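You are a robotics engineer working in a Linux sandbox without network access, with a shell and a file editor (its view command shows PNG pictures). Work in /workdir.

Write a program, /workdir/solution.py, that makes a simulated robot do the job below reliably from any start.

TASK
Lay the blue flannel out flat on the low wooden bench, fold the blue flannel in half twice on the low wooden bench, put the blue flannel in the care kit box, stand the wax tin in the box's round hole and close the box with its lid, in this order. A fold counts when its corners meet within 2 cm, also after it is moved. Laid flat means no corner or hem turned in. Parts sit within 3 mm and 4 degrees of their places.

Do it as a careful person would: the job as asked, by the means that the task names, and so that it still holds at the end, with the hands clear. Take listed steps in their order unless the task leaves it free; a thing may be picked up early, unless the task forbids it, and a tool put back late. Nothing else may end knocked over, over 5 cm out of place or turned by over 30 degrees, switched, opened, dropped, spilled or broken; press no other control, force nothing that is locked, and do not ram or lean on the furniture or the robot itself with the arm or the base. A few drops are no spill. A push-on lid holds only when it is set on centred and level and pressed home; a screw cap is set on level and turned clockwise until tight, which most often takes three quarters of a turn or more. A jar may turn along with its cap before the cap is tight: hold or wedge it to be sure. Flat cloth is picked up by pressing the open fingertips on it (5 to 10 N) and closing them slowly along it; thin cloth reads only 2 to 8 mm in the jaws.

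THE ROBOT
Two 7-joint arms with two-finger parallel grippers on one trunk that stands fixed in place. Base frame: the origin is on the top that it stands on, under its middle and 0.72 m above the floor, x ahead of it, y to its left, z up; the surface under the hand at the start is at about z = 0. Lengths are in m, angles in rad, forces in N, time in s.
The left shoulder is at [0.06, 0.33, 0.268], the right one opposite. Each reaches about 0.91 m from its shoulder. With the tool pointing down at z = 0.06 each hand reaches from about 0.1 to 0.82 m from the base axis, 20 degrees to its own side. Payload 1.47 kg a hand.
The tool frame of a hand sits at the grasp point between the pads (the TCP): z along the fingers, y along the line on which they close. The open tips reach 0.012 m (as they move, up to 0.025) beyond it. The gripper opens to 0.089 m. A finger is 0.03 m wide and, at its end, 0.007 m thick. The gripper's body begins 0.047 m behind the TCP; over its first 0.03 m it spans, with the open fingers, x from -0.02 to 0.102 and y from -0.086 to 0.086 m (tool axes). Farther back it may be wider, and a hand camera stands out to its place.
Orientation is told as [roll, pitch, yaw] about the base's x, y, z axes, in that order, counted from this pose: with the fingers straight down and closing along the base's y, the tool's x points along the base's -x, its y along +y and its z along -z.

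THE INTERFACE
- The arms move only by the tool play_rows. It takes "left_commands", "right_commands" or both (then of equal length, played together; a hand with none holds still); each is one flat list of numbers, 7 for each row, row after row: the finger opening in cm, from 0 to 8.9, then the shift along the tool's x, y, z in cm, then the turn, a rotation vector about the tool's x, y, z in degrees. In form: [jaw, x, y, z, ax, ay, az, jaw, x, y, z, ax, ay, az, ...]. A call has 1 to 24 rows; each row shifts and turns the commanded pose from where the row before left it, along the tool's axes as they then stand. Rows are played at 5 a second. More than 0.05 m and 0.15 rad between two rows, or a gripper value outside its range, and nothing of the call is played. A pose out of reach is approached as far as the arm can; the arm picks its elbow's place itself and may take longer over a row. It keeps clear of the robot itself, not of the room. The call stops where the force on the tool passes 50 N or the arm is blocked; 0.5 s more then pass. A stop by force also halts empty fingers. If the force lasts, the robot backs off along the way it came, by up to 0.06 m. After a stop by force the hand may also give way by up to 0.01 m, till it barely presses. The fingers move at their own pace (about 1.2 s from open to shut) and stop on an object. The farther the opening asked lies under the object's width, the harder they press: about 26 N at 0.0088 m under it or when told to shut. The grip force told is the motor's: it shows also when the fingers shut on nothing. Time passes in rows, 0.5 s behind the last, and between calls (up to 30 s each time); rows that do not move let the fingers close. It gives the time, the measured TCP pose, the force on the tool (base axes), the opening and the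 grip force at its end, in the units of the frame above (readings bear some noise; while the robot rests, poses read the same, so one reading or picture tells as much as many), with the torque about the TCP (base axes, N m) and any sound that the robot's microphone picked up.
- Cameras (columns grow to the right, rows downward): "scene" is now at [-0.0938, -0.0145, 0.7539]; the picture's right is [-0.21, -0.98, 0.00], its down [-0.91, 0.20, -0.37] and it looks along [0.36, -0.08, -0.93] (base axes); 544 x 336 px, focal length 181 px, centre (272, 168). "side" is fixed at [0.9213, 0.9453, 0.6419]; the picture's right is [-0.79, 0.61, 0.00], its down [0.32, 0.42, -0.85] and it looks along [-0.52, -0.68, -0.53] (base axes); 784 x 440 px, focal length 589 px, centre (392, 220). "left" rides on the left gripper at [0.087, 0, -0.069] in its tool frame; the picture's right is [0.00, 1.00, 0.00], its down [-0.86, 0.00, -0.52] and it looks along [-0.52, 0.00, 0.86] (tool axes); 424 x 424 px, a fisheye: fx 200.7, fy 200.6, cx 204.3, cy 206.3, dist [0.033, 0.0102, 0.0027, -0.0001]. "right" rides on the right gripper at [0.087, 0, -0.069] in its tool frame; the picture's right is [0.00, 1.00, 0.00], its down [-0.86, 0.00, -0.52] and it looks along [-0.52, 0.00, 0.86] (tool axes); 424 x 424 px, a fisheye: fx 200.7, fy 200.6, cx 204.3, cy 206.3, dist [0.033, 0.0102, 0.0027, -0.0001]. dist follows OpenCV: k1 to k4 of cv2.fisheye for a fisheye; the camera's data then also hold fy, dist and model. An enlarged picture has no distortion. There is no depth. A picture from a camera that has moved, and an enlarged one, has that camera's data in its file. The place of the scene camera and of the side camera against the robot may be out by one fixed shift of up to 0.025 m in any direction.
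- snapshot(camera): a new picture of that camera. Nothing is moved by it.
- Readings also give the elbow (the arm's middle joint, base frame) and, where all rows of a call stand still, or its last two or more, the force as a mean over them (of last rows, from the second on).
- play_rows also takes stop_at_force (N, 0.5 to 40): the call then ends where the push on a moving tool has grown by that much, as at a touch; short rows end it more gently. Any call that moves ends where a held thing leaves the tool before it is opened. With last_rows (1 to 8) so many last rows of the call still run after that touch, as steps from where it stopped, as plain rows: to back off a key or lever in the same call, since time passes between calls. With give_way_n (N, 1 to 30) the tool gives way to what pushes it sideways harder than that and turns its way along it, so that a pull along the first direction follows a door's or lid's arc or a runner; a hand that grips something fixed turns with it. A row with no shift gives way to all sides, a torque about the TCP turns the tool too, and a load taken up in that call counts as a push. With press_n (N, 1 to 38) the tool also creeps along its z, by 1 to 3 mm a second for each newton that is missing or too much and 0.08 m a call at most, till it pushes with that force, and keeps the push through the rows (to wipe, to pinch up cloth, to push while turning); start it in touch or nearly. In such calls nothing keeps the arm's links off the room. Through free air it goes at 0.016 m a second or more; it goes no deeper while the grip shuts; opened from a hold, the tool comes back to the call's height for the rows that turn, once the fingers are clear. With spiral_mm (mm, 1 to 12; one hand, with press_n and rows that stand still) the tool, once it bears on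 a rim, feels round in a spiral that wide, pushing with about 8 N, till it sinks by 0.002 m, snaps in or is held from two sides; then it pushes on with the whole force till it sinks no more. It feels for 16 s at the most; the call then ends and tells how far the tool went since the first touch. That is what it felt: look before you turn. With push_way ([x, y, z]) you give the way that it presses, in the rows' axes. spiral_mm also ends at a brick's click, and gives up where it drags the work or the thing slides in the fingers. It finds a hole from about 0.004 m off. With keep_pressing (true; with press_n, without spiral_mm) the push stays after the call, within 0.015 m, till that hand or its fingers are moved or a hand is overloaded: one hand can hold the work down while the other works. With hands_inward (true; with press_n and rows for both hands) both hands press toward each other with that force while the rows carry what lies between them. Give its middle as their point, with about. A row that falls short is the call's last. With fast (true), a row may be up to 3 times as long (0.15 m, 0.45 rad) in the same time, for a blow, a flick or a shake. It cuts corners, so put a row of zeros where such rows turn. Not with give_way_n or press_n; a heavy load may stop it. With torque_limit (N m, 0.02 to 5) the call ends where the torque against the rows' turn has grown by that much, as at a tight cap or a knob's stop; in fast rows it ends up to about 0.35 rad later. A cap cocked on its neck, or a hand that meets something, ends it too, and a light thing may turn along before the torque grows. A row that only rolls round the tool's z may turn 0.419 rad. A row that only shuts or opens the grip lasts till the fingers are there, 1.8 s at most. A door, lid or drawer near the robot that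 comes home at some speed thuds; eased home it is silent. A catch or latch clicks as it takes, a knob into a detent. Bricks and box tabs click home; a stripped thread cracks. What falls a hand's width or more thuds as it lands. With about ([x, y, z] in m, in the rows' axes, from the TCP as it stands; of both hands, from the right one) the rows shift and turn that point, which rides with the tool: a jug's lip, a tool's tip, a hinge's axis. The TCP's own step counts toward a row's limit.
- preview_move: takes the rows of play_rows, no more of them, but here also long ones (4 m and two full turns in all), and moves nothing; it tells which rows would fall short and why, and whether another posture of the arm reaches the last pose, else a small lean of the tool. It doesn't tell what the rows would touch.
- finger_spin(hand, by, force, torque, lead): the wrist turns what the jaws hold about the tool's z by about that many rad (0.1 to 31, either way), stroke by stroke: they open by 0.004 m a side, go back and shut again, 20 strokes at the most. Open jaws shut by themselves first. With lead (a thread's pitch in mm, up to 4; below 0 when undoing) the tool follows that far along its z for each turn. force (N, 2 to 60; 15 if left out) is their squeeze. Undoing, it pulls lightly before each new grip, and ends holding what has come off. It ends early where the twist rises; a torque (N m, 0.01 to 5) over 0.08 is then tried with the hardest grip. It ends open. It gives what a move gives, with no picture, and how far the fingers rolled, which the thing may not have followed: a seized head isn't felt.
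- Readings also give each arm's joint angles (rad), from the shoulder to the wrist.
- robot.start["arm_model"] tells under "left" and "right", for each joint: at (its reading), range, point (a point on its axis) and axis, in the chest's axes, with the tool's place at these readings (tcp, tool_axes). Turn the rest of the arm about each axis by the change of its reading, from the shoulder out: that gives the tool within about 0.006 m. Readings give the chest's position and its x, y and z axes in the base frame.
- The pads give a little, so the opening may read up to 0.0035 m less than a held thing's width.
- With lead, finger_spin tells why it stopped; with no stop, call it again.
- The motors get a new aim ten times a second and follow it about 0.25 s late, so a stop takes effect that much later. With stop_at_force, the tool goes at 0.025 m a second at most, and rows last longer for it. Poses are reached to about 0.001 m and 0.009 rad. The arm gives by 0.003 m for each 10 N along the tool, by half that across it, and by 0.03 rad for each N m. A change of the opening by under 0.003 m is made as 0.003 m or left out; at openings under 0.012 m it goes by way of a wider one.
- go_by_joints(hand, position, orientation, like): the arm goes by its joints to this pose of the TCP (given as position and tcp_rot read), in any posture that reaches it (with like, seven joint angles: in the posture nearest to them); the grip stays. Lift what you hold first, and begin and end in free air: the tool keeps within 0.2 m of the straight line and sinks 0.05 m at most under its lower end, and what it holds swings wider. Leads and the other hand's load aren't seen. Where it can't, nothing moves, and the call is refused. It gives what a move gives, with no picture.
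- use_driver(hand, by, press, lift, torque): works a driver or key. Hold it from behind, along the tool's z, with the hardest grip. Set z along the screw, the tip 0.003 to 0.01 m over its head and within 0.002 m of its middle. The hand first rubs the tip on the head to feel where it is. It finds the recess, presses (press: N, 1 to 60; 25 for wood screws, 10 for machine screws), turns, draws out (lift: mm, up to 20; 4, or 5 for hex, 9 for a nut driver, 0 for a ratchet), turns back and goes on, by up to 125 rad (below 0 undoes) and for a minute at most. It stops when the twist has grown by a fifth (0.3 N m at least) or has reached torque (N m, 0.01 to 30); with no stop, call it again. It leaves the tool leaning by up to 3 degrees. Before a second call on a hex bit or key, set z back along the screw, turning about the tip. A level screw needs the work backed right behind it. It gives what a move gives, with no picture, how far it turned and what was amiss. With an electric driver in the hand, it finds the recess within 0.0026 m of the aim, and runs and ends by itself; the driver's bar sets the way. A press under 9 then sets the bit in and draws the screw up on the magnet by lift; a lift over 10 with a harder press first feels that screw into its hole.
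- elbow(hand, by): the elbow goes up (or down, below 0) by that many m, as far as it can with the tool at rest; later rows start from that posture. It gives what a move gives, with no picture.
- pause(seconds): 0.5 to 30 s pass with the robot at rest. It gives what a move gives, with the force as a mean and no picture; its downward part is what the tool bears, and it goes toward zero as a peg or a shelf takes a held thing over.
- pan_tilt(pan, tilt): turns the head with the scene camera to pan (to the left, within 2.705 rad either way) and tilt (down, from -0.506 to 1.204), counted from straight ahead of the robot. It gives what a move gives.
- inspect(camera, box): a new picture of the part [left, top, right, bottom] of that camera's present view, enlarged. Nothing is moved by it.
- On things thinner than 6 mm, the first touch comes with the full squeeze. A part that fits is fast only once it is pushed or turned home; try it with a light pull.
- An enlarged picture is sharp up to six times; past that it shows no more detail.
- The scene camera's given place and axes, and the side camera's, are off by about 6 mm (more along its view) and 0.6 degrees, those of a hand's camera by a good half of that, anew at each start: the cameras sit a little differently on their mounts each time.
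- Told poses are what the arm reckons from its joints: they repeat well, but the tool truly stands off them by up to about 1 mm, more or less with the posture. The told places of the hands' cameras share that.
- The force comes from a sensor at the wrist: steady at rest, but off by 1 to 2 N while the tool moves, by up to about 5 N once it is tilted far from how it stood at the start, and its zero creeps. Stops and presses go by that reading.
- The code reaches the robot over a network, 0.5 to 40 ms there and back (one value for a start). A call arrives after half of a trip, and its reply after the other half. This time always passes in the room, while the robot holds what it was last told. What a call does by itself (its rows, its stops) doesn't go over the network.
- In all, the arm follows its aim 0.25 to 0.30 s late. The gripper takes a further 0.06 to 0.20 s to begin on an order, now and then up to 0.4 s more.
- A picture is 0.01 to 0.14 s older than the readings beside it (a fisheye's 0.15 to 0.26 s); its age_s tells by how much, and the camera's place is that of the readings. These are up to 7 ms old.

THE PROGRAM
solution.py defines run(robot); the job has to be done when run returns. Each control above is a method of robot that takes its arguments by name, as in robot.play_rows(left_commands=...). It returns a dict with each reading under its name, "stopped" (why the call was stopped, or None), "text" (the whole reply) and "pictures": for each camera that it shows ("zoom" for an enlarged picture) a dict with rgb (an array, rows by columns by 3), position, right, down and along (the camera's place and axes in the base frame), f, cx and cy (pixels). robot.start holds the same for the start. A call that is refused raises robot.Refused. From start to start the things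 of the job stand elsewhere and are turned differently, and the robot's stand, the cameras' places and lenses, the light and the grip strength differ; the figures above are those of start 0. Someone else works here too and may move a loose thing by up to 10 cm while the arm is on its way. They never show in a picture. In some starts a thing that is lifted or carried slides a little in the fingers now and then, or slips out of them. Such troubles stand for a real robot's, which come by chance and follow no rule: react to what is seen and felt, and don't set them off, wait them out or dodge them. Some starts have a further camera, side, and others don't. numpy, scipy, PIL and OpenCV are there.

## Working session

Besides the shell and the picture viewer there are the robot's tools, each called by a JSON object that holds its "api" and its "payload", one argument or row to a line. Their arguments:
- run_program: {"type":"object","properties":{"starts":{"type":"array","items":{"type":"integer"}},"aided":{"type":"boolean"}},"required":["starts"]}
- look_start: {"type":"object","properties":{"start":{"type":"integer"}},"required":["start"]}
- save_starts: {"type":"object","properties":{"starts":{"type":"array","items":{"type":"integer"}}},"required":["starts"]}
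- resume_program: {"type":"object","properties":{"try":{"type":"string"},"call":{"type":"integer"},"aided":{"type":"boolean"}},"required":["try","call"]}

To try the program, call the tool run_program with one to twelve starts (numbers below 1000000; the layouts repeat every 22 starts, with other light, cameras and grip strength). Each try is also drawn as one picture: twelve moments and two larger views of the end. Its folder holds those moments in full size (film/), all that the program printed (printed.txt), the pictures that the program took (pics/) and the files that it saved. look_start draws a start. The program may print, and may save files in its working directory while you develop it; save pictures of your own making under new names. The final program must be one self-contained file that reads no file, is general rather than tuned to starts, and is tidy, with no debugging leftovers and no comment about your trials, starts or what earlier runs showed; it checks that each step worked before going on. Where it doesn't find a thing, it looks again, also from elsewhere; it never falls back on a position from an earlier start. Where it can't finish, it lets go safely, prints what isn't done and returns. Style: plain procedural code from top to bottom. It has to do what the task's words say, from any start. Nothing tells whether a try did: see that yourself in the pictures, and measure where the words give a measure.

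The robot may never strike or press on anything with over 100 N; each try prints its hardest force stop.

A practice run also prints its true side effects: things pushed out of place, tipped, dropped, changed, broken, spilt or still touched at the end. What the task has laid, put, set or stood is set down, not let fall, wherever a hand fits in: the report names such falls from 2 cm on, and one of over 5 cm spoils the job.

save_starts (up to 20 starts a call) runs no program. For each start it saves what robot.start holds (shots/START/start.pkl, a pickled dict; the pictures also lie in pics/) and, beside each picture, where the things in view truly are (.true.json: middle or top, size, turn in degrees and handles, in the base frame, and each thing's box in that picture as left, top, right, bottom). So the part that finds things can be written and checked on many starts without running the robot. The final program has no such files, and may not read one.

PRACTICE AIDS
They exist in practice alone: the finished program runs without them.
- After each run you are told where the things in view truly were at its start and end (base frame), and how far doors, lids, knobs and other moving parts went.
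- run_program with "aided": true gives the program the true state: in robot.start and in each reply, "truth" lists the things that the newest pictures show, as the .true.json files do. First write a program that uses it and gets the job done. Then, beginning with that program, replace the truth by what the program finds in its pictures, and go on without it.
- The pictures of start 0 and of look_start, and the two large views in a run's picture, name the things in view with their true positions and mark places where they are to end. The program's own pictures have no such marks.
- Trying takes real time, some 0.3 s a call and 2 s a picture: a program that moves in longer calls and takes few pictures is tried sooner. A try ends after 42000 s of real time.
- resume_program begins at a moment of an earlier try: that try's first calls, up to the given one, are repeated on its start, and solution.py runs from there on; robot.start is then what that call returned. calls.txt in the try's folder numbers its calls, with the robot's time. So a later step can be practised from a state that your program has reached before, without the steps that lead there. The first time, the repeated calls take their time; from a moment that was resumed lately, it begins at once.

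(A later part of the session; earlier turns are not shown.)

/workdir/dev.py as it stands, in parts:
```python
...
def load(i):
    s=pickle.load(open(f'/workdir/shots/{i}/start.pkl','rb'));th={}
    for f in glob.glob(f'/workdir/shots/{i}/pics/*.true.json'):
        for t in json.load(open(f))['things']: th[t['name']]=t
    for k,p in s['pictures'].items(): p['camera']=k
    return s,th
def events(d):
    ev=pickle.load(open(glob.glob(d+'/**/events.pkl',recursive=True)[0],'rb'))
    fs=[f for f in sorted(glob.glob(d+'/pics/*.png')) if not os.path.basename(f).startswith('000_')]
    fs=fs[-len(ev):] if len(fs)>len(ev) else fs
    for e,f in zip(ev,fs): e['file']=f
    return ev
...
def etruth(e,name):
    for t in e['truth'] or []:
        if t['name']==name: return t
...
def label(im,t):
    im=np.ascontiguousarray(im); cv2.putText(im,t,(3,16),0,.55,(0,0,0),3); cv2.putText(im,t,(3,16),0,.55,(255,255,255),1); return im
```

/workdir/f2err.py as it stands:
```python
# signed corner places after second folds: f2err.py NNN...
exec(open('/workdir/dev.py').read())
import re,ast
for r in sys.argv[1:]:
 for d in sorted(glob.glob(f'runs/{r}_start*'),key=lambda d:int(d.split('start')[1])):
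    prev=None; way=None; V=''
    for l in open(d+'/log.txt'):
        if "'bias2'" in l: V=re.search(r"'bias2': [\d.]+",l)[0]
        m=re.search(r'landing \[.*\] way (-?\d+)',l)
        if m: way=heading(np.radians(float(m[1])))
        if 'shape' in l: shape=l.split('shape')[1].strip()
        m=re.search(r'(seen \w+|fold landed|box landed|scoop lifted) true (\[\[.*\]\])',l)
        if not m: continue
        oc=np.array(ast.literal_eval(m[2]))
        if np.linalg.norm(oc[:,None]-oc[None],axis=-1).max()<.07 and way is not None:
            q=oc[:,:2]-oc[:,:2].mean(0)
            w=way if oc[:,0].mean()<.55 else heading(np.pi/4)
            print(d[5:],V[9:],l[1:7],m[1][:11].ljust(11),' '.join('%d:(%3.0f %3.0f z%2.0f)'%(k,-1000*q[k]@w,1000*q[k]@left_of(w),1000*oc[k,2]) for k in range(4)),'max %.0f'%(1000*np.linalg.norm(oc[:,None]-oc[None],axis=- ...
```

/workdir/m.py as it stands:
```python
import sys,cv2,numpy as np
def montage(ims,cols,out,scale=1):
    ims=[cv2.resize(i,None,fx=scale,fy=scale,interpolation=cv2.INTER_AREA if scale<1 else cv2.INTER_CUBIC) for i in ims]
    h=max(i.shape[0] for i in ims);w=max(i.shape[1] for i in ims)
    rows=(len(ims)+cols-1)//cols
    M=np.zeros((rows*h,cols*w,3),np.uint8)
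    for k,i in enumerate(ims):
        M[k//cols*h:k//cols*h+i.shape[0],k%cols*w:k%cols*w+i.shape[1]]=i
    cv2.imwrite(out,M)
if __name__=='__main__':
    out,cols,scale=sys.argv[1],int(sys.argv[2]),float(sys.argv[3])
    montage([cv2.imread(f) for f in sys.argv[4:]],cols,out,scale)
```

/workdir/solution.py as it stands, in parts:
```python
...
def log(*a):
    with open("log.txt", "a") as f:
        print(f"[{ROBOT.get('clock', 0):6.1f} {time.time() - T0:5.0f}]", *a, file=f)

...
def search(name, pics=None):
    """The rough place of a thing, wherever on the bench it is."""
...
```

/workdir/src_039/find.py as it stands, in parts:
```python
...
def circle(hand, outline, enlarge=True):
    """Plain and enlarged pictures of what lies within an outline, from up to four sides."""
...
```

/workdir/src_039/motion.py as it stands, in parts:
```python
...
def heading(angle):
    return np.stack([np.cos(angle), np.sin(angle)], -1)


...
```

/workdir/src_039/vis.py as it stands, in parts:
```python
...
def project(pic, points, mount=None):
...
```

```bash
cd /workdir; ls runs | awk -F_ '{print $1}' | uniq -c | awk '{printf "%s:%s ", $2,$1}'; echo; for d in runs/0[12]*; do n=$(ls -d runs/$(basename $d | cut -c1-3)* | wc -l); if [ $n -eq 1 ] && [ -f $d/log.txt ]; then echo $d $(head -1 $d/log.txt | cut -c1-15) $(grep -E '^\[' $d/log.txt | tail -1 | cut -c1-15); fi; done; grep -E "seen 2" runs/039_start21/log.txt | cut -c1-30; cat src/state.py; cat build.py; for r in 012 016 020 024 028; do f=$(ls -d runs/${r}* | head -1); echo "--- $f"; grep -A3 "^def into_box" $f/solution.py | head -3; done
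```

```text
003:1 004:4 005:1 006:12 007:12 008:12 009:1 010:1 011:1 012:1 013:1 014:1 015:1 016:1 017:1 018:1 019:1 020:1 021:1 022:1 023:1 024:1 025:1 026:1 027:1 028:12 029:12 030:1 031:1 032:12 033:12 034:1 035:1 036:1 037:12 038:12 039:12 
runs/010_start18 [ 193.1 11] [ 296.4 937]
runs/011_start18 [ 231.6 253] [ 305.4 952]
runs/012_start18 [ 288.1 430] [ 305.0 650]
runs/013_start18 [ 287.9 88] [ 306.4 286]
runs/014_start18 [ 289.2 61] [ 307.5 249]
runs/015_start18 [ 292.4 147] [ 312.6 352]
runs/016_start18 [ 283.1 42] [ 338.1 557]
runs/017_start18 [ 289.3 109] [ 328.2 377]
runs/018_start18 [ 231.6 6] [ 269.8 297]
runs/019_start18 [ 231.6 5] [ 280.8 436]
runs/020_start18 [ 231.6 6] [ 301.1 741]
runs/021_start18 [ 231.6 5] [ 296.9 856]
runs/022_start18 [ 231.6 6] [ 299.4 885]
runs/023_start18 [ 231.6 6] [ 231.6 6]
runs/024_start18 [ 231.6 7] [ 295.4 723]
runs/025_start18 [ 231.6 6] [ 297.7 1017]
runs/026_start18 [ 231.6 8] [ 273.4 593]
runs/027_start18 [ 231.6 7] [ 290.3 756]
[ 257.6  2039] seen 2 true [[0
[ 284.7  2286] seen 2 true [[0
def restore(robot):
    ROBOT.update(robot.start, robot=robot)
    ROBOT["bench pictures"] = []
    JAW.update({h: (0 if ROBOT[h + "_grasp_force"] > 5 else width(h)) for h in HANDS})
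    MOUNT.update({k: np.array(v) for k, v in {'left': [0.00283, -0.00138, -0.00228, 0.00392, -0.00035, 0.00125], 'right': [0.0, 0.0, 0.0, 0.0, 0.0, 0.0]}.items()})
    AT.update(box=np.array([0.686, 0.254] + [np.radians(45.0), RIM, 0, 0]), lid=np.array([0.215, -0.185] + [np.radians(138.0), LID_TOP, 0, 0]), tin=np.array([0.112, -0.02] + [0, TIN_TOP, 0, 0]), flannel=np.array([0.402, 0.098]))
    BENCH[:] = [5.0161, 4.7735, 4.4613]
    AT["creases"] = [heading(np.radians(-52))]
    if type(robot).__name__ != "Mock": SIDECAM["side"] = {k: np.array(v) for k, v in {'position': [1.3127, -0.3746, 0.3526], 'right': [0.4056, 0.914, 0.0], 'down': [0.1938, -0.086, -0.9773], 'along': [-0.8933, 0.3964, -0.2121], 'f': 556.2, 'cx': 392.0, 'cy': 220.0}.items()}
    if type(robot).__name__ == "Mock": robot.cloth = rectangle(AT["flannel"], angle_of(AT["creases"][0]), (0.148, 0.296)); robot.box[:2] = AT["box"][:2]; robot.lid[:3] = AT["lid"][:3]
import sys,pickle,ast
main=sys.argv[1]; starts=[int(a) for a in sys.argv[2:]]
import os
parts=['head','devlog','vis','clothvis','motion','rigid','plan','find','clothact','rigidact']+(['state'] if main[0]=='l' else [])+[main]
s='\n'.join(open(f'/workdir/src/{p}.py').read() for p in parts)
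s=s.replace('XORDER',str([pickle.load(open(f'/workdir/shots/{i}/start.pkl','rb'))['left_position'] for i in starts]))
s=s.replace('XVAR',os.environ.get('VAR','{}'))
ast.parse(s); open('/workdir/solution.py','w').write(s)
--- runs/012_start18
def into_box(view, crease_way, first_way):
    """Takes the folded flannel by its last crease and lays it on the felt."""
    corners = corners_of(view)
--- runs/016_start18
def into_box(view, crease_way, first_way):
    """Takes the folded flannel by its last crease and lays it on the felt."""
    corners = corners_of(view)
--- runs/020_start18
def into_box(view, crease_way, first_way):
    """Takes the folded flannel by its last crease and lays it on the felt."""
    corners = corners_of(view)
--- runs/024_start18
def into_box(view, crease_way, first_way):
    """Takes the folded flannel by its last crease and draws it over the box's near wall onto the felt."""
    corners = corners_of(view)
--- runs/028_start0
def into_box(view, first_way, second_way):
    """Takes the folded flannel by its last crease and draws it low over the box's near wall onto the felt."""
    crease, out = edge_toward(view, second_way)
```

```bash
cd /workdir; python3 f2err.py 011 012 013 014 015 016 017 019 020 021 022 024 025 026 027 2>&1 | cut -c1-125; sed -n '/^def into_box/,/^def lies/p' runs/020_start18/solution.py | head -45
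```

```text
def into_box(view, crease_way, first_way):
    """Takes the folded flannel by its last crease and lays it on the felt."""
    corners = corners_of(view)
    crease, out = edge_toward(view, corners, crease_way)
    aside = left_of(out) * -np.sign(left_of(out) @ first_way)
    forward = -V["dir"] * left_of(heading(AT["box"][2]))
    point, hang = crease + V["shift"] * aside, V["hang3"]
    end = AT["box"][:2] + forward * (0.035 * V["dir"] + V["end"]) + V["shift"] * left_of(forward) * (left_of(out) @ aside)
    if V["mode"] == "diamond":
        point, out = corners[(corners @ (out - aside)).argmax()], unit(out - aside)
        diagonal = unit(forward - heading(AT["box"][2]))
        end, forward = AT["box"][:2] + 0.035 * forward + V["end"] * diagonal, diagonal
    grip = pose(point - (V["inside"] - 0.01) / 2 * out, 0.01, angle_of(out) + np.pi / 2, V["inside"] + 0.01, V["lean3"] * out)
    held = changed(grip, xy=point - (V["inside"] - 0.004) * out, jaw=0, toward=(0, 0))
    if V["mode"] == "flute":
        grip = pose(point - 0.017 * out, 0.013, angle_of(out), 0.05, 0.2 * out)
        held = changed(grip, jaw=0, toward=(0, 0))
    options = []
    for turn in wrap(angle_of(forward) - angle_of(out)) + 2 * np.pi * np.arange(-1, 2):
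        down = [changed(held, xy=end - behind * forward, z=z, yaw=grip[3] + turn, toward=lean * forward) for behind, z, lean in V["lay"]]
        top = max(hang + 0.065, down[0][2])
        up = [changed(held, z=0.03), changed(held, xy=held[:2] - 0.4 * hang * out, z=hang - 0.02), changed(held, xy=held[:2] - 0.4 * hang * out, z=top)]
        path = best_turn("left", [grip] + [leaned("left", p) if V["dir"] > 0 else p for p in up + [changed(down[0], z=top)] + down])
        options.append((30 * min(wrist_room("left", path), 0.3) - abs(turn), turn, path))
    path = max(options)[2]
    travel({"left": changed(path[0], z=0.1), "right": parked("right")})
    if V["mode"] == "flute":
        pinch({"left": path[0]}, V["press3"])
    else:
        scoop("left", path[0], -out, V["press3"])
    spy("scooped", np.r_[point - 0.04 * out, 0.02], 0.12)
    if not holds("left"):
        raise Trouble("the fingers caught nothing")
    must(move({"left": path[1:5]}, step=[0.02, 0.02, 0.03, 0.03], turn=0.12, rest=2))
    show("over box", "left")
    spy("over box", path[4][:3] - [0, 0, 0.08], 0.2)
    must(move({"left": path[5:]}, step=0.02))
    spy("in box", np.r_[end - 0.05 * forward, 0.03], 0.18)
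    leave_crease(["left"], forward)
    AT["flannel"] = end - 0.05 * forward
    spin = Rot.from_euler("z", angle_of(forward) - angle_of(out)).as_matrix()[:2, :2]
    return spin @ crease_way, spin @ first_way


# ---------------------------------------------------------------- handling the tin and the lid
```

```bash
cd /workdir; cat > /tmp/o.py <<'E'
import re,ast,glob,numpy as np
for r in "011 012 013 014 015 016 017 020 021 022 024 025 026 027".split():
    d=glob.glob(f'/workdir/runs/{r}_*')[0]
    s=open(d+'/solution.py').read()
    m=re.search(r'V.update\((\{.*?\})\)\n',s,re.S)
    print(r, re.sub(r'\s+',' ',m[1])[:330] if m else '')
    for l in open(d+'/log.txt'):
        m=re.search(r'\] (.{0,16}) true (\[\[.*\]\])',l)
        if m:
            oc=np.array(ast.literal_eval(m[2])); D=np.linalg.norm(oc[:,None]-oc[None],axis=-1).max()
            if D<.08: print('   ',m[1],'%.0f'%(D*1000),end=';')
    print()
E
python3 /tmp/o.py
```

```text
011 {"f1press": 7, "f2press": 7, "bias1": 0.0057, "bias2": 0.0025, "crease in": 0.004, "hem in": 0.001, "open2": 0.045, "lean2": 0.22, "inside": 0.035, "lean3": 0.07, "end": 0.045, "press3": 8}
    f2 top 36;    f2 landed 17;    fold2 18;    scooped 19;    over box 64;    in box 42;    boxed 42;
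012 {"f1press": 7, "f2press": 7, "bias1": 0.0057, "bias2": 0.0025, "crease in": 0.004, "hem in": 0.001, "open2": 0.045, "lean2": 0.22, "inside": 0.035, "lean3": 0.07, "end": 0.045, "press3": 8}
    scooped 19;    over box 46;    in box 46;    boxed 34;
013 {"f1press": 7, "f2press": 7, "bias1": 0.0057, "bias2": 0.0025, "crease in": 0.004, "hem in": 0.001, "open2": 0.045, "lean2": 0.22, "inside": 0.035, "lean3": 0.07, "end": 0.045, "press3": 8}
    scooped 19;    over box 23;    in box 25;    boxed 26;
014 {"f1press": 7, "f2press": 7, "bias1": 0.0057, "bias2": 0.0025, "crease in": 0.004, "hem in": 0.001, "open2": 0.045, "lean2": 0.22, "inside": 0.035, "lean3": 0.07, "end": 0.045, "press3": 8}
    scooped 19;    over box 35;    in box 31;    boxed 28;
015 {"f1press": 7, "f2press": 7, "bias1": 0.0057, "bias2": 0.0025, "crease in": 0.004, "hem in": 0.001, "open2": 0.045, "lean2": 0.22, "inside": 0.035, "lean3": 0.07, "end": 0.045, "press3": 8}
    scooped 19;
016 {"f1press": 7, "f2press": 7, "bias1": 0.0057, "bias2": 0.0025, "crease in": 0.004, "hem in": 0.001, "open2": 0.045, "lean2": 0.22, "inside": 0.035, "lean3": 0.07, "end": 0.045, "press3": 8}
    patted 18;    patted 18;    flattened 18;    scooped 18;    over box 24;    in box 19;    boxed 19;    patted 19;    patted 19;    done 19;
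017 {"f1press": 7, "f2press": 7, "bias1": 0.0057, "bias2": 0.0025, "crease in": 0.004, "hem in": 0.001, "open2": 0.045, "lean2": 0.22, "inside": 0.035, "lean3": 0.07, "end": 0.045, "press3": 8}
    scooped 18;    over box 52;    in box 63;    boxed 58;    patted 58;    patted 58;    done 58;
020 {"f1press": 7, "f2press": 7, "bias1": 0.0057, "bias2": 0.0025, "crease in": 0.004, "hem in": 0.001, "open2": 0.045, "lean2": 0.22, "inside": 0.035, "lean3": 0.07, "end": 0.045, "press3": 8}
    f2 top 31;    f2 landed 29;    fold2 29;    scooped 29;
021 {"f1press": 7, "f2press": 7, "bias1": 0.0057, "bias2": 0.0025, "crease in": 0.004, "hem in": 0.001, "open2": 0.045, "lean2": 0.22, "inside": 0.035, "lean3": 0.07, "end": 0.045, "press3": 8}
    f2 top 33;    f2 landed 34;    fold2 34;    scooped 34;    scoop lifted 34;    2 box 44;    4 box 48;    5 box 47;
022 {"f1press": 7, "f2press": 7, "bias1": 0.0057, "bias2": 0.0025, "crease in": 0.004, "hem in": 0.001, "open2": 0.045, "lean2": 0.22, "inside": 0.035, "lean3": 0.07, "end": 0.045, "press3": 8}
    f2 top 27;    f2 landed 17;    fold2 16;    scooped 40;    scoop lifted 67;    2 box 74;
024 {"f1press": 7, "f2press": 7, "bias1": 0.0057, "bias2": 0.0025, "crease in": 0.004, "hem in": 0.001, "open2": 0.045, "lean2": 0.22, "inside": 0.035, "lean3": 0.07, "end": 0.045, "press3": 8}
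    f2 top 30;    f2 landed 21;    fold2 21;    scooped 22;    scoop lifted 21;    2 box 20;    4 box 21;    5 box 9;    6 box 7;    boxed 7;
025 {"f1press": 7, "f2press": 7, "bias1": 0.0057, "bias2": 0.0025, "crease in": 0.004, "hem in": 0.001, "open2": 0.045, "lean2": 0.22, "inside": 0.035, "lean3": 0.07, "end": 0.045, "press3": 8}
    f2 top 52;    f2 landed 68;    fold2 67;
026 {"f1press": 7, "f2press": 7, "bias1": 0.0057, "bias2": 0.0025, "crease in": 0.004, "hem in": 0.001, "open2": 0.045, "lean2": 0.22, "inside": 0.035, "lean3": 0.07, "end": 0.045, "press3": 8}

027 {"f1press": 7, "f2press": 7, "bias1": 0.0057, "bias2": 0.0025, "crease in": 0.004, "hem in": 0.001, "open2": 0.045, "lean2": 0.22, "inside": 0.035, "lean3": 0.07, "end": 0.045, "press3": 8}
    f2 top 57;    f2 landed 21;    fold2 21;    scooped 20;    scoop lifted 21;    2 box 21;    4 box 21;    5 box 25;    6 box 19;    boxed 18;
```

```bash
cd /workdir; cat > /tmp/o.py <<'E'
exec(open('/workdir/dev.py').read())
import re,ast
for d in sorted(glob.glob('runs/03[789]_start*')):
    prev=None; way=None; bite=None
    for l in open(d+'/log.txt'):
        m=re.search(r'landing \[.*\] way (-?\d+)',l)
        if m: way=heading(np.radians(float(m[1])))
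        m=re.search(r'bite left (\[[^\]]*\]) F (\[[^\]]*\]) w ([\d.]+)',l)
        if m: prevbite,bite=bite,m
        m=re.search(r'(seen \w+|scoop lifted) true (\[\[.*\]\])',l)
        if not m: continue
        oc=np.array(ast.literal_eval(m[2]))
        if m[1]=='scoop lifted':
            print(d[5:],((oc-prev)[:,:2]@way*1000).round(), 'z',(prev[:,2]*1000).round(),'bite',prevbite[3],bite[3],'z %.1f'%(1000*float(prevbite[1].strip('[]').split()[2])),prevbite[2])
        prev=oc
E
python3 /tmp/o.py; cat seq.py | head -30
```

```text
037_start10 [10. 10. 10. 14.] z [1. 2. 2. 7.] bite 0.004 0.004 z 2.4 [1.4, -1.0, 6.6]
037_start11 [17.  6.  7. 18.] z [6. 5. 3. 6.] bite 0.0065 0.0035 z 4.0 [2.8, 0.9, 10.0]
037_start4 [ 1.  1. -1.  4.] z [1. 5. 4. 8.] bite 0.0107 0.0104 z 2.7 [2.4, 0.5, 8.2]
037_start5 [26. 22. 18. 26.] z [ 6.  5.  4. 11.] bite 0.0035 0.0035 z 2.7 [1.7, 0.5, 7.8]
037_start7 [20. 10.  9. 23.] z [5. 3. 1. 7.] bite 0.004 0.0036 z 2.9 [2.3, 0.9, 8.3]
038_start13 [-0.  0. -1.  4.] z [3. 1. 1. 7.] bite 0.0023 0.0023 z 2.4 [1.9, 0.2, 5.6]
038_start19 [12. 12. 10. 12.] z [ 3.  1.  2. 19.] bite 0.008 0.0044 z 5.0 [2.4, 1.1, 9.7]
038_start20 [ 7. 18.  6.  6.] z [8. 9. 3. 7.] bite 0.0109 0.0101 z 3.0 [-2.0, 1.8, 7.9]
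038_start4 [33. 26. 26. 32.] z [1. 2. 1. 5.] bite 0.0067 0.0064 z 2.6 [0.9, 0.8, 8.7]
039_start10 [ 3.  3.  4. 13.] z [2. 2. 1. 7.] bite 0.0112 0.0112 z 2.9 [2.0, 0.2, 6.5]
039_start13 [8. 9. 8. 9.] z [4. 2. 2. 9.] bite 0.0048 0.004 z 3.0 [1.9, 0.1, 6.3]
039_start16 [-2. -1. -1. 11.] z [ 5.  3.  2. 19.] bite 0.0117 0.0111 z 3.1 [2.1, 0.4, 7.5]
039_start19 [ 8.  8.  7. 19.] z [3. 2. 1. 8.] bite 0.0048 0.004 z 2.7 [2.0, 0.1, 8.1]
039_start2 [ 3.  3.  3. 13.] z [3. 2. 1. 7.] bite 0.0101 0.0095 z 3.5 [2.1, 0.2, 6.9]
039_start21 [ 6.  6.  6. 17.] z [1. 1. 1. 8.] bite 0.0043 0.004 z 2.6 [1.9, 1.1, 8.7]
039_start9 [10. 10.  9. 11.] z [6. 4. 2. 9.] bite 0.0075 0.0043 z 5.3 [2.8, -0.8, 10.8]
"""seq.py rundir t0 t1 tagregex cols height : montage of pictures in a time window"""
exec(open('/workdir/dev.py').read())
import re
ims=[]
for spec in sys.argv[4:]:
    d,t0,t1=spec.split(':'); d='runs/'+d.replace('_','_start')
    for e in events(d):
        if float(t0)<=e['clock']<=float(t1) and re.fullmatch(sys.argv[1],e['tag']):
            im=cv2.imread(e['file']); im=(255*(im/255.)**0.55).astype(np.uint8) if e['tag']=='gathered' else im; H=int(sys.argv[3])
            if e['camera']=='side' and im.shape[1]>im.shape[0]*1.4: c=(im.shape[1]-int(im.shape[0]*1.4))//2; im=im[:,c:im.shape[1]-c]
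            im=cv2.resize(im,(int(im.shape[1]*H/im.shape[0]),H),interpolation=cv2.INTER_AREA); ims.append(label(im,'%s %.0f %s'%(d[14:],e['clock'],e['tag'])))
n=int(sys.argv[2]); rows=[np.hstack(ims[k:k+n]) for k in range(0,len(ims),n)]; W=max(r.shape[1] for r in rows)
cv2.imwrite('/tmp/a.png',np.vstack([np.pad(r,((0,0),(0,W-r.shape[1]),(0,0))) for r in rows])); print(len(ims))
```

```bash
cd /workdir; for r in 037_start10 038_start13; do echo "--- $r"; sed -n '/^def squeeze/,/^def with_op/p;/^def scoop/,/^def let_go/p' runs/$r/solution.py | grep -v '^$'; sed -n '/^def into_box/,/^def lies/p' runs/$r/solution.py | grep -E "grip =|held =|scoop|inside"; grep -A3 "V.update({" runs/$r/solution.py; done; for s in 037_start10 037_start11 037_start4 037_start5 037_start7 038_start13 038_start19 038_start20 038_start4; do head -1 runs/$s/log.txt | cut -c16-220; done
```

```text
--- 037_start10
def squeeze(tracks, press):
    """Presses the open fingertips on the cloth and shuts them along it."""
    if play({hand: track[:1] * 2 + track for hand, track in tracks.items()}, press_n=press):
        play({hand: [changed(measured(hand), jaw=min(p[6], width(hand))) for p in track] for hand, track in tracks.items()}, press_n=press)
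    for _ in range(2):
        if min(ROBOT[hand + "_grasp_force"] for hand in tracks) < 15:
            call("pause", seconds=0.6)
    note_bite(tracks)
def pinch(hand, grip):
    come_down({hand: grip})
    squeeze({hand: list(np.linspace(grip, changed(grip, jaw=0), 5))}, 7)
def with_opening(p, jaw):
def scoop(hand, grip, inward):
    """One finger holds the layers down while the other pushes their edge up against it."""
    jaws = list(np.arange(grip[6], 0.0125, -0.005)) + [0.0, 0.0]
    shut = [0.0] + [grip[6] - max(jaw, 0.007) for jaw in jaws[:-1]]
    come_down({hand: grip})
    squeeze({hand: [changed(grip, xy=grip[:2] + inward * by / 2, jaw=jaw) for jaw, by in zip(jaws, shut)]}, 8)
def let_go(hands, opening=0.04, press=3):
    grip = pose(point - (V["inside"] - 0.01) / 2 * out, 0.01, angle_of(out) + np.pi / 2, V["inside"] + 0.01, 0.07 * out)
    held = changed(grip, xy=point - 0.02 * out, z=0.04, jaw=0, toward=(0, 0))
    scoop("left", path[0], -out)
    spy("scoop lifted", np.r_[point - 0.04 * out, 0.02], 0.12)
    V.update({"inset": 0.013, "inside": 0.032, "limit": 330, "go on": 0, "tries": 4, "hemward": 0.75, "start": 0.02, "most": 0.0075,
              "gain": (1, 1.5)[k // 2 % 2], "slack": (0.003, 0.006)[k // 4 % 2], "bias1": 0.0015, "tip": 0.55, "bias2": (0.002, 0.005)[k % 2],
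              "opens": ((0.06, 0.07, 0.08), (0.07, 0.08, 0.06), (0.08, 0.06, 0.07))[k % 3]})
    V.update({})
    log(k, V); print("k", k)
    failed = False
    for part in (survey, pack_flannel, lambda: persist(place_tin, "tin"), lambda: failed or persist(place_lid, "lid")):
--- 038_start13
def squeeze(tracks, press):
    """Presses the open fingertips on the cloth and shuts them along it."""
    if play({hand: track[:1] * 2 + track for hand, track in tracks.items()}, press_n=press):
        play({hand: [changed(measured(hand), jaw=min(p[6], width(hand))) for p in track] for hand, track in tracks.items()}, press_n=press)
    for _ in range(2):
        if min(ROBOT[hand + "_grasp_force"] for hand in tracks) < 15:
            call("pause", seconds=0.6)
    note_bite(tracks)
def pinch(hand, grip):
    come_down({hand: grip})
    squeeze({hand: list(np.linspace(grip, changed(grip, jaw=0), 5))}, 7)
def with_opening(p, jaw):
def scoop(hand, grip, inward):
    """One finger holds the layers down while the other pushes their edge up against it."""
    jaws = list(np.arange(grip[6], 0.0125, -0.005)) + [0.0, 0.0]
    shut = [0.0] + [grip[6] - max(jaw, 0.007) for jaw in jaws[:-1]]
    come_down({hand: grip})
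    squeeze({hand: [changed(grip, xy=grip[:2] + inward * by / 2, jaw=jaw) for jaw, by in zip(jaws, shut)]}, 8)
def let_go(hands, opening=0.04, press=3):
    grip = pose(point - (V["inside"] - 0.01) / 2 * out, 0.01, angle_of(out) + np.pi / 2, V["inside"] + 0.01, 0.07 * out)
    held = changed(grip, xy=point - 0.02 * out, z=0.04, jaw=0, toward=(0, 0))
    scoop("left", path[0], -out)
    spy("scoop lifted", np.r_[point - 0.04 * out, 0.02], 0.12)
    V.update({"inset": 0.013, "inside": (0.022, 0.032, 0.045)[k // 4], "limit": 400, "go on": 0, "tries": 4, "hemward": 0.75, "start": (0.009, 0.015)[k // 2 % 2], "most": 0.0075,
              "aim": (0, -0.003, -0.006)[k % 3], "bias1": 0.0, "tip": 0.55, "bias2": 0.0,
              "opens": ((0.07, 0.08, 0.045), (0.045, 0.07, 0.08))[k % 2]})
    V.update({})
    log(k, V); print("k", k)
    failed = False
    for part in (survey, pack_flannel, lambda: persist(place_tin, "tin"), lambda: failed or persist(place_lid, "lid")):
10 {'inset': 0.013, 'inside': 0.032, 'limit': 330, 'go on': 0, 'tries': 4, 'hemward': 0.75, 'start': 0.02, 'most': 0.0075, 'gain': 1.5, 'slack': 0.003, 'bias1': 0.0015, 'tip': 0.55, 'bias2': 0.002, 'opens'
11 {'inset': 0.013, 'inside': 0.032, 'limit': 330, 'go on': 0, 'tries': 4, 'hemward': 0.75, 'start': 0.02, 'most': 0.0075, 'gain': 1.5, 'slack': 0.003, 'bias1': 0.0015, 'tip': 0.55, 'bias2': 0.005, 'opens'
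4 {'inset': 0.013, 'inside': 0.032, 'limit': 330, 'go on': 0, 'tries': 4, 'hemward': 0.75, 'start': 0.02, 'most': 0.0075, 'gain': 1, 'slack': 0.006, 'bias1': 0.0015, 'tip': 0.55, 'bias2': 0.002, 'opens': (
5 {'inset': 0.013, 'inside': 0.032, 'limit': 330, 'go on': 0, 'tries': 4, 'hemward': 0.75, 'start': 0.02, 'most': 0.0075, 'gain': 1, 'slack': 0.006, 'bias1': 0.0015, 'tip': 0.55, 'bias2': 0.005, 'opens': (
7 {'inset': 0.013, 'inside': 0.032, 'limit': 330, 'go on': 0, 'tries': 4, 'hemward': 0.75, 'start': 0.02, 'most': 0.0075, 'gain': 1.5, 'slack': 0.006, 'bias1': 0.0015, 'tip': 0.55, 'bias2': 0.005, 'opens':
1 {'inset': 0.013, 'inside': 0.022, 'limit': 400, 'go on': 0, 'tries': 4, 'hemward': 0.75, 'start': 0.009, 'most': 0.0075, 'aim': -0.003, 'bias1': 0.0, 'tip': 0.55, 'bias2': 0.0, 'opens': (0.045, 0.07, 0.0
7 {'inset': 0.013, 'inside': 0.032, 'limit': 400, 'go on': 0, 'tries': 4, 'hemward': 0.75, 'start': 0.015, 'most': 0.0075, 'aim': -0.003, 'bias1': 0.0, 'tip': 0.55, 'bias2': 0.0, 'opens': (0.045, 0.07, 0.0
8 {'inset': 0.013, 'inside': 0.045, 'limit': 400, 'go on': 0, 'tries': 4, 'hemward': 0.75, 'start': 0.009, 'most': 0.0075, 'aim': -0.006, 'bias1': 0.0, 'tip': 0.55, 'bias2': 0.0, 'opens': (0.07, 0.08, 0.04
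10 {'inset': 0.013, 'inside': 0.045, 'limit': 400, 'go on': 0, 'tries': 4, 'hemward': 0.75, 'start': 0.015, 'most': 0.0075, 'aim': -0.003, 'bias1': 0.0, 'tip': 0.55, 'bias2': 0.0, 'opens': (0.07, 0.08, 0.0
```

```bash
cd /workdir; python3 seq.py "scoop lifted|box landed" 4 250 039_21:260:290 039_19:250:270 039_13:250:275 039_9:270:290 039_2:350:375 039_10:390:410
```

```text
12
```

View /tmp/a.png

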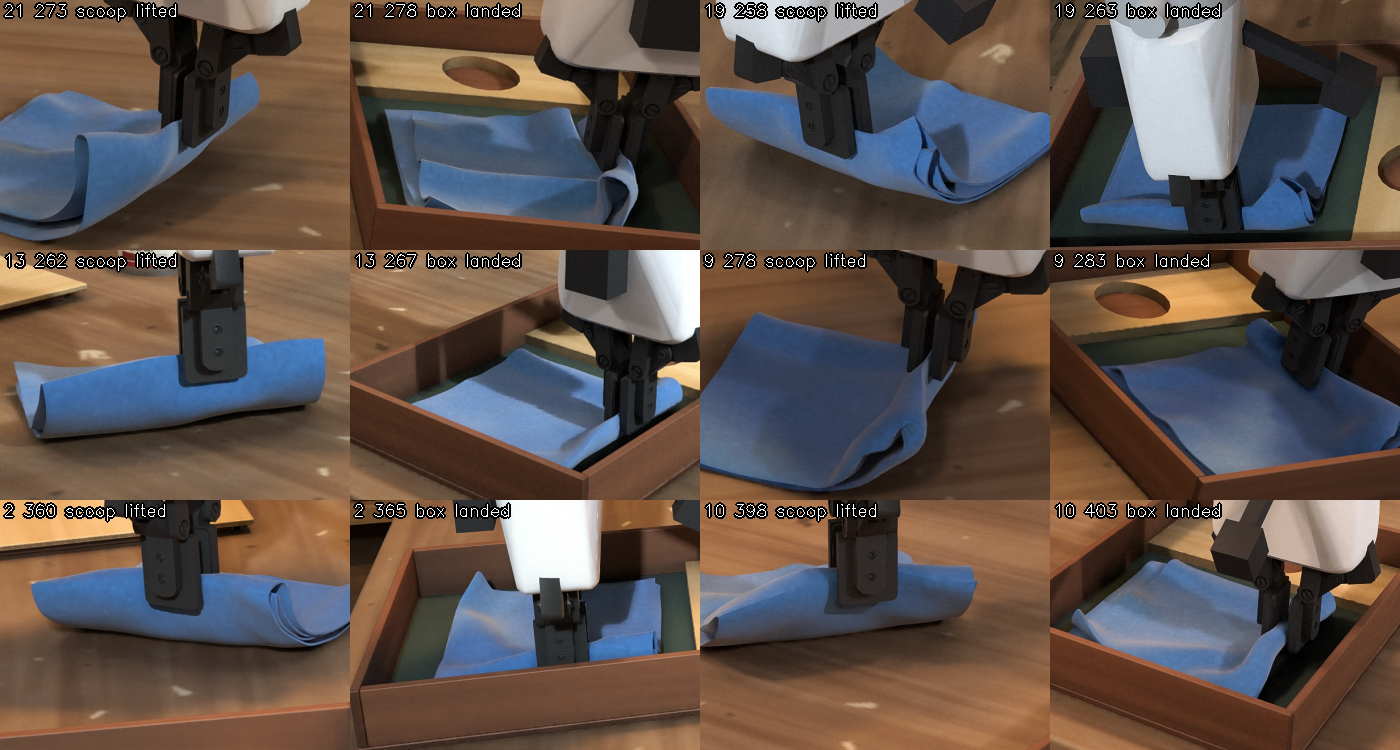

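```bash
cd /workdir; ./st.sh 039 330 | awk '/^== start(10|15|16)$/{p=1;print;next} /^==/{p=0} p' | head -60; cat dog.py | head -20; grep -E "seen 0|seen 1" runs/039_start16/log.txt runs/039_start10/log.txt | cut -c1-220; cat src/find.py | sed -n '/^def see_flannel/,$p'
```

```text
== start10
 29s s- a0.33 [ 96 108] o0.32 z53: (l2 r3*) tease l2(60,34):60 tease r3(60,46):60 share0.59 
 66s s- a0.35 [111 115] o0.35 z49: (l2* r3) tease l2(28,30):46 
 92s s- a0.34 [112 113] o0.33 z48: (l2* r3) (28,16)z1.3 l2.7 (60,40)z-0.1 r2.7 span281 
 165s s- a0.87 D20/20 [258 283 290 293] o0.86 z21: hem0 284 lx:38/rx:10 
 187s s- a0.90 D28/30 [265 290 293 296] o0.90 z20: (l1* r0) (60,60)z0.3 l2.7 (60,60)z-0.3 r2.4 span276 
 258s s- a0.99 D10/13 [285 289 289 298] o0.98 z11: hem0 295 lx:38/rx:38 
 279s s0 a1.01 D9/12 [294 294 295 296] o0.99 z8: diag 13 in45 pull8.3 
 300s s0 a1.00 D-6/-3 [291 294 294 296] o0.98 z9: way-62 turn-15 tip0.35 l4.0/r2.7 sym-128,-131,126,134 l2.7/r2.7 
 340s s1 a0.52 [ 2 12] o0.51 z19: hem l way5 turn-22 tip0.55 
   g45 l4.4/r4.0 sym130,-132,-133,131 l4.0/r4.0 
 382s s2 a0.27 [8] o0.27 z13: l11.2 l11.2 l10.8 
 409s s2 a0.26 [20] o0.26 z31: @411
== start15
 30s s- a0.29 [ 81 108] o0.29 z58: (l2* rx)drag212 tease l2(60,20):60 
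 58s s- a0.34 [ 91 107] o0.34 z45: (l2* rx)drag202 tease l2(60,16):60 
 85s s- a0.37 [110 118] o0.38 z40: (l2* rx)drag216 (60,50)z0.2 l2.8 (lx* r0) (60,20)z2.2 r2.1 span291 
 179s s- a0.42 [119 166 207 247] o0.43 z47: (l1* rx)drag236 (60,60)z0.3 l2.3 (lx* r0) (60,54)z0.5 r2.3 span270 
 253s s- a0.98 D28/11 [275 276 285 292] o0.97 z15: (lx r0*)drag513 (60,60)z0.3 r2.8 !! no second corner can be taken 
 339s s- a0.61 [143 248 265 282] o0.61 z23: shake l3.2 
 375s s- a0.24 [41 43] o0.24 z63: (lx r0*)drag222 tease r0(38,30):60 LIMIT
== start16
 30s s- a0.25 [ 89 118] o0.25 z54: (l2* r3)drag42 tease l2(24,58):80 
 59s s- a0.34 [ 93 116] o0.35 z44: (l2* r3) (60,60)z0.3 l2.7 (60,56)z-0.2 r2.7 span276 
 124s s- a0.97 D27/14 [277 284 285 289] o0.97 z14: hem0 299 lx:29/rx:45 
 145s s- a0.99 D25/14 [285 287 288 288] o0.98 z12: hem1 289 lx:31/r0:13 
 166s s- a1.00 D16/7 [284 290 293 297] o0.99 z12: hem2 294 l2:0/rx:29 
 190s s0 a1.00 D12/2 [288 289 293 296] o0.99 z12: diag 13 in45 pull5.2 
 211s s0 a1.01 D7/-1 [287 291 292 296] o1.00 z12: way-55 turn-15 tip0.35 l3.3/r2.7 sym-132,-133,127,124 l3.3/r2.7 
 251s s1 a0.52 [ 3 17] o0.51 z14: hem l way13 turn-22 tip0.55 
   g45 l4.5/r3.6 sym132,-133,-131,122 l4.5/r3.6 
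 288s s2 a0.27 [21] o0.27 z19: l11.7 l11.1 l11.1 
 312s s2 a0.26 [35] o0.26 z34: @315
 l51.3 held x6.0 z-13.0 s1.13/0.94 touch7.7 spiral-4.9 top36.6 tin off3.4 @373
 lid z11.8 t0.7 l24.0 held x-1.0 z1.8 a0.1 s0.91 touch-0.6 lid z48.7 t0.1 top47.5 pressed47.5 @419
exec(open('/workdir/dev.py').read())
import re,ast
out=[]
for r in sys.argv[1:]:
 for d in sorted(glob.glob(f'runs/{r}_start*'),key=lambda d:int(d.split('start')[1])):
    if not os.path.exists(d+'/log.txt'): continue
    ev=events(d); bites=[]; lay=False
    for l in open(d+'/log.txt'):
        m=re.match(r'\[ *([\d.]+) +\d+\] bite (\w+) \[([^\]]*)\].* w ([\d.]+)',l)
        if m:
            E=[e for e in ev if e['tag']=='close' and e['clock']<float(m[1]) and etruth(e,'blue flannel')]
            if E and float(m[1])-E[-1]['clock']<45:
                oc=np.array(etruth(E[-1],'blue flannel')['own_corners']); p=np.array(m[3].split(),float)
                k=np.linalg.norm(oc[:,:2]-p[:2],axis=1).argmin(); v=p[:2]-oc[k,:2]
                if np.linalg.norm(v)<.04:
                    h=heading(p[3]); h=h*np.sign(h@v)
                    bites.append((k,m[2][0],1000*v@h,1000*cross(h,v),1000*float(m[4]),1000*oc[k,2]))
        if ' span ' in l: lay=True
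        m=re.search(r'seen (\w+) true (\[\[.*\]\]) ([\d.]+)',l)
        if m:
runs/039_start16/log.txt:[ 190.1   967] seen 0 true [[0.346, -0.063, 0.001], [0.533, 0.166, 0.002], [0.308, 0.353, 0.001], [0.129, 0.128, 0.012]] 0.99 0.012
runs/039_start16/log.txt:[ 210.8  1060] seen 0 true [[0.345, -0.062, 0.001], [0.534, 0.166, 0.002], [0.309, 0.352, 0.001], [0.127, 0.13, 0.012]] 1.0 0.012
runs/039_start16/log.txt:[ 250.9  1336] seen 1 true [[0.25, 0.069, 0.001], [0.495, 0.24, 0.001], [0.493, 0.239, 0.003], [0.261, 0.069, 0.014]] 0.51 0.014
runs/039_start10/log.txt:[ 278.9  1809] seen 0 true [[0.472, -0.193, 0.007], [0.684, 0.012, 0.001], [0.485, 0.228, 0.003], [0.272, 0.022, 0.002]] 0.99 0.008
runs/039_start10/log.txt:[ 299.9  1922] seen 0 true [[0.474, -0.188, 0.008], [0.69, 0.011, 0.001], [0.488, 0.224, 0.002], [0.272, 0.022, 0.002]] 0.98 0.009
runs/039_start10/log.txt:[ 340.1  2266] seen 1 true [[0.215, 0.061, 0.001], [0.483, 0.188, 0.002], [0.478, 0.199, 0.002], [0.213, 0.061, 0.002]] 0.51 0.019
def see_flannel(height):
    """A view of the whole flannel from above, from an enlarged picture if that shows it whole."""
    for _ in range(5):
        TAG[0] = "flannel"
        z = 0.012 if "box" in AT and point_gaps(AT["flannel"], footprint("box")) < 0 else 0.002
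        view = cloth_view(look_down(AT["flannel"], height), AT["flannel"], z=z)
        if view is None:
            AT["flannel"] = search("flannel")
            continue
        AT["flannel"] = (view["outline"].min(0) + view["outline"].max(0)) / 2
        if view["whole"]:
            TAG[0] = "zoom"
            close = cloth_view(enlarged(view["pic"], margin_round(view["outline"], 0.02)), AT["flannel"], z=z)
            return close if close and close["whole"] else view
        height = min(height + 0.06, 0.45)
    raise Trouble("could not see the whole flannel")


def circle(hand, outline, enlarge=True):
    """Plain and enlarged pictures of what lies within an outline, from up to four sides."""
    centre, radius = cv2.minEnclosingCircle(outline.astype(np.float32))
    centre, height = np.array(centre), np.clip(2 * radius + 0.05, 0.28, 0.4)
    turns = angle_of(centre - SHOULDER[hand]) - 1.0 - 0.95 * np.arange(4)
    plain, close = [], []
    for yaw, ahead, aside, higher in zip(turns, (0.07, 0.04, 0.03, 0.08), (0.06, -0.06, 0.06, -0.06), (0.04, 0, 0, 0.04)):
        p = look_pose(hand, centre, height + higher, yaw, ahead, aside)
        if holds(other(hand)) and route_gap([(hand, p)]) < 0.015:
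            continue
        TAG[0] = "survey"
        plain.append(look_from(hand, p))
        TAG[0] = "close"
        if enlarge:
            close.append(enlarged(plain[-1], margin_round(outline, 0.02)))
    if not MOUNT[hand].any():
        calibrate(hand, ROBOT["bench pictures"] + plain, centre)
        ROBOT["bench pictures"] += plain
    return plain, close


def corners_around(hand, outline):
    """The likely corners of the flannel within an outline, and the flannel's own outline."""
    plain, close = ([view for view in (cloth_view(pic, outline.mean(0), 0.32) for pic in pics) if view] for pics in circle(hand, outline))
    if not plain:
        raise Trouble("the flannel is not where it was")
    corners = likely_corners(close)
    note_corners(corners)
    return corners, max(plain, key=lambda view: view["area"] * (1 + view["whole"]))["outline"]


def find_things(pics):
    for name in ("box", "lid", "tin"):
        AT[name] = search(name, pics)
        check(name, AT[name], 1)


def survey():
    """Finds all four things, and how the left camera sits on its hand."""
    pics = sweep(0)
    learn_bench(pics)
    ROBOT["bench pictures"] = list(pics)
    AT["flannel"] = search("flannel", pics)
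    for k in range(3):
        circle("left", rectangle(AT["flannel"] + 0.1 * np.sign(k) * heading(2.5 * k), 0, (0.2, 0.2)), enlarge=False)
        if MOUNT["left"].any():
            return find_things(pics)
    raise Trouble("could not find how the camera sits on the hand")
```

```bash
cd /workdir; cat > cornv.py <<'E'
# cornv.py NNN_S:t:k ... : crops round true corner k in the zoom pictures near time t
exec(open('/workdir/dev.py').read())
ims=[]
for spec in sys.argv[2:]:
    d,t,k=spec.split(':'); d='runs/'+d.replace('_','_start')
    e=min((e for e in events(d) if e['tag']=='zoom'),key=lambda e:abs(e['clock']-float(t)))
    pic=load(e['file']) if 'load' in globals() else None
    oc=np.array(etruth(e,'blue flannel')['own_corners'])[int(k)]
    uv=project(pic,oc[None])[0]; r=int(0.035*pic['f']/np.linalg.norm(oc-pic['position']))
    im=cv2.imread(e['file']); im=np.pad(im,((r+50,r+50),(r+50,r+50),(0,0))); u,v=(uv+r+50).astype(int)
    c=cv2.resize(im[v-r:v+r,u-r:u+r],(280,280),interpolation=cv2.INTER_CUBIC); cv2.circle(c,(140,140),2,(0,0,255),-1)
    ims.append(label(c,'%s z%.0f'%(spec,1000*oc[2])))
n=int(sys.argv[1]); rows=[np.hstack(ims[k:k+n]) for k in range(0,len(ims),n)]; W=max(r.shape[1] for r in rows)
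cv2.imwrite('/tmp/a.png',np.vstack([np.pad(r,((0,0),(0,W-r.shape[1]),(0,0))) for r in rows]))
E
grep -n "^def " dev.py; python3 cornv.py 5 039_16:124:3 039_16:145:3 039_16:166:3 039_16:211:3 039_16:251:3 039_10:258:0 039_10:300:0 039_15:253:2 039_15:253:3 039_15:253:1
```

```text
6:def log(*a): print(*a)
7:def loadpic(f,camera=None):
13:def load(i):
19:def events(d):
25:def evpic(e):
27:def etruth(e,name):
30:def disp(im): return np.ascontiguousarray(np.clip(im,0,255).astype(np.uint8)[::-1,::-1,::-1])
31:def dpx(c,half,P,cell=0.001): return (int(round((c[1]+half-P[1])/cell-.5)),int(round((c[0]+half-P[0])/cell-.5)))
32:def label(im,t):Traceback (most recent call last):
  File "/workdir/cornv.py", line 7, in <module>
    pic=load(e['file']) if 'load' in globals() else None
        ~~~~^^^^^^^^^^^
  File "<string>", line 14, in load
FileNotFoundError: [Errno 2] No such file or directory: '/workdir/shots/runs/039_start16/pics/115_zoom.png/start.pkl'
```

```bash
cd /workdir; sed -i "s/pic=load(e\['file'\]) if 'load' in globals() else None/pic=evpic(e)/" cornv.py; python3 cornv.py 5 039_16:124:3 039_16:145:3 039_16:166:3 039_16:211:3 039_16:251:3 039_10:258:0 039_10:300:0 039_15:253:2 039_15:253:3 039_15:253:1
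```

```text
(no output)
```

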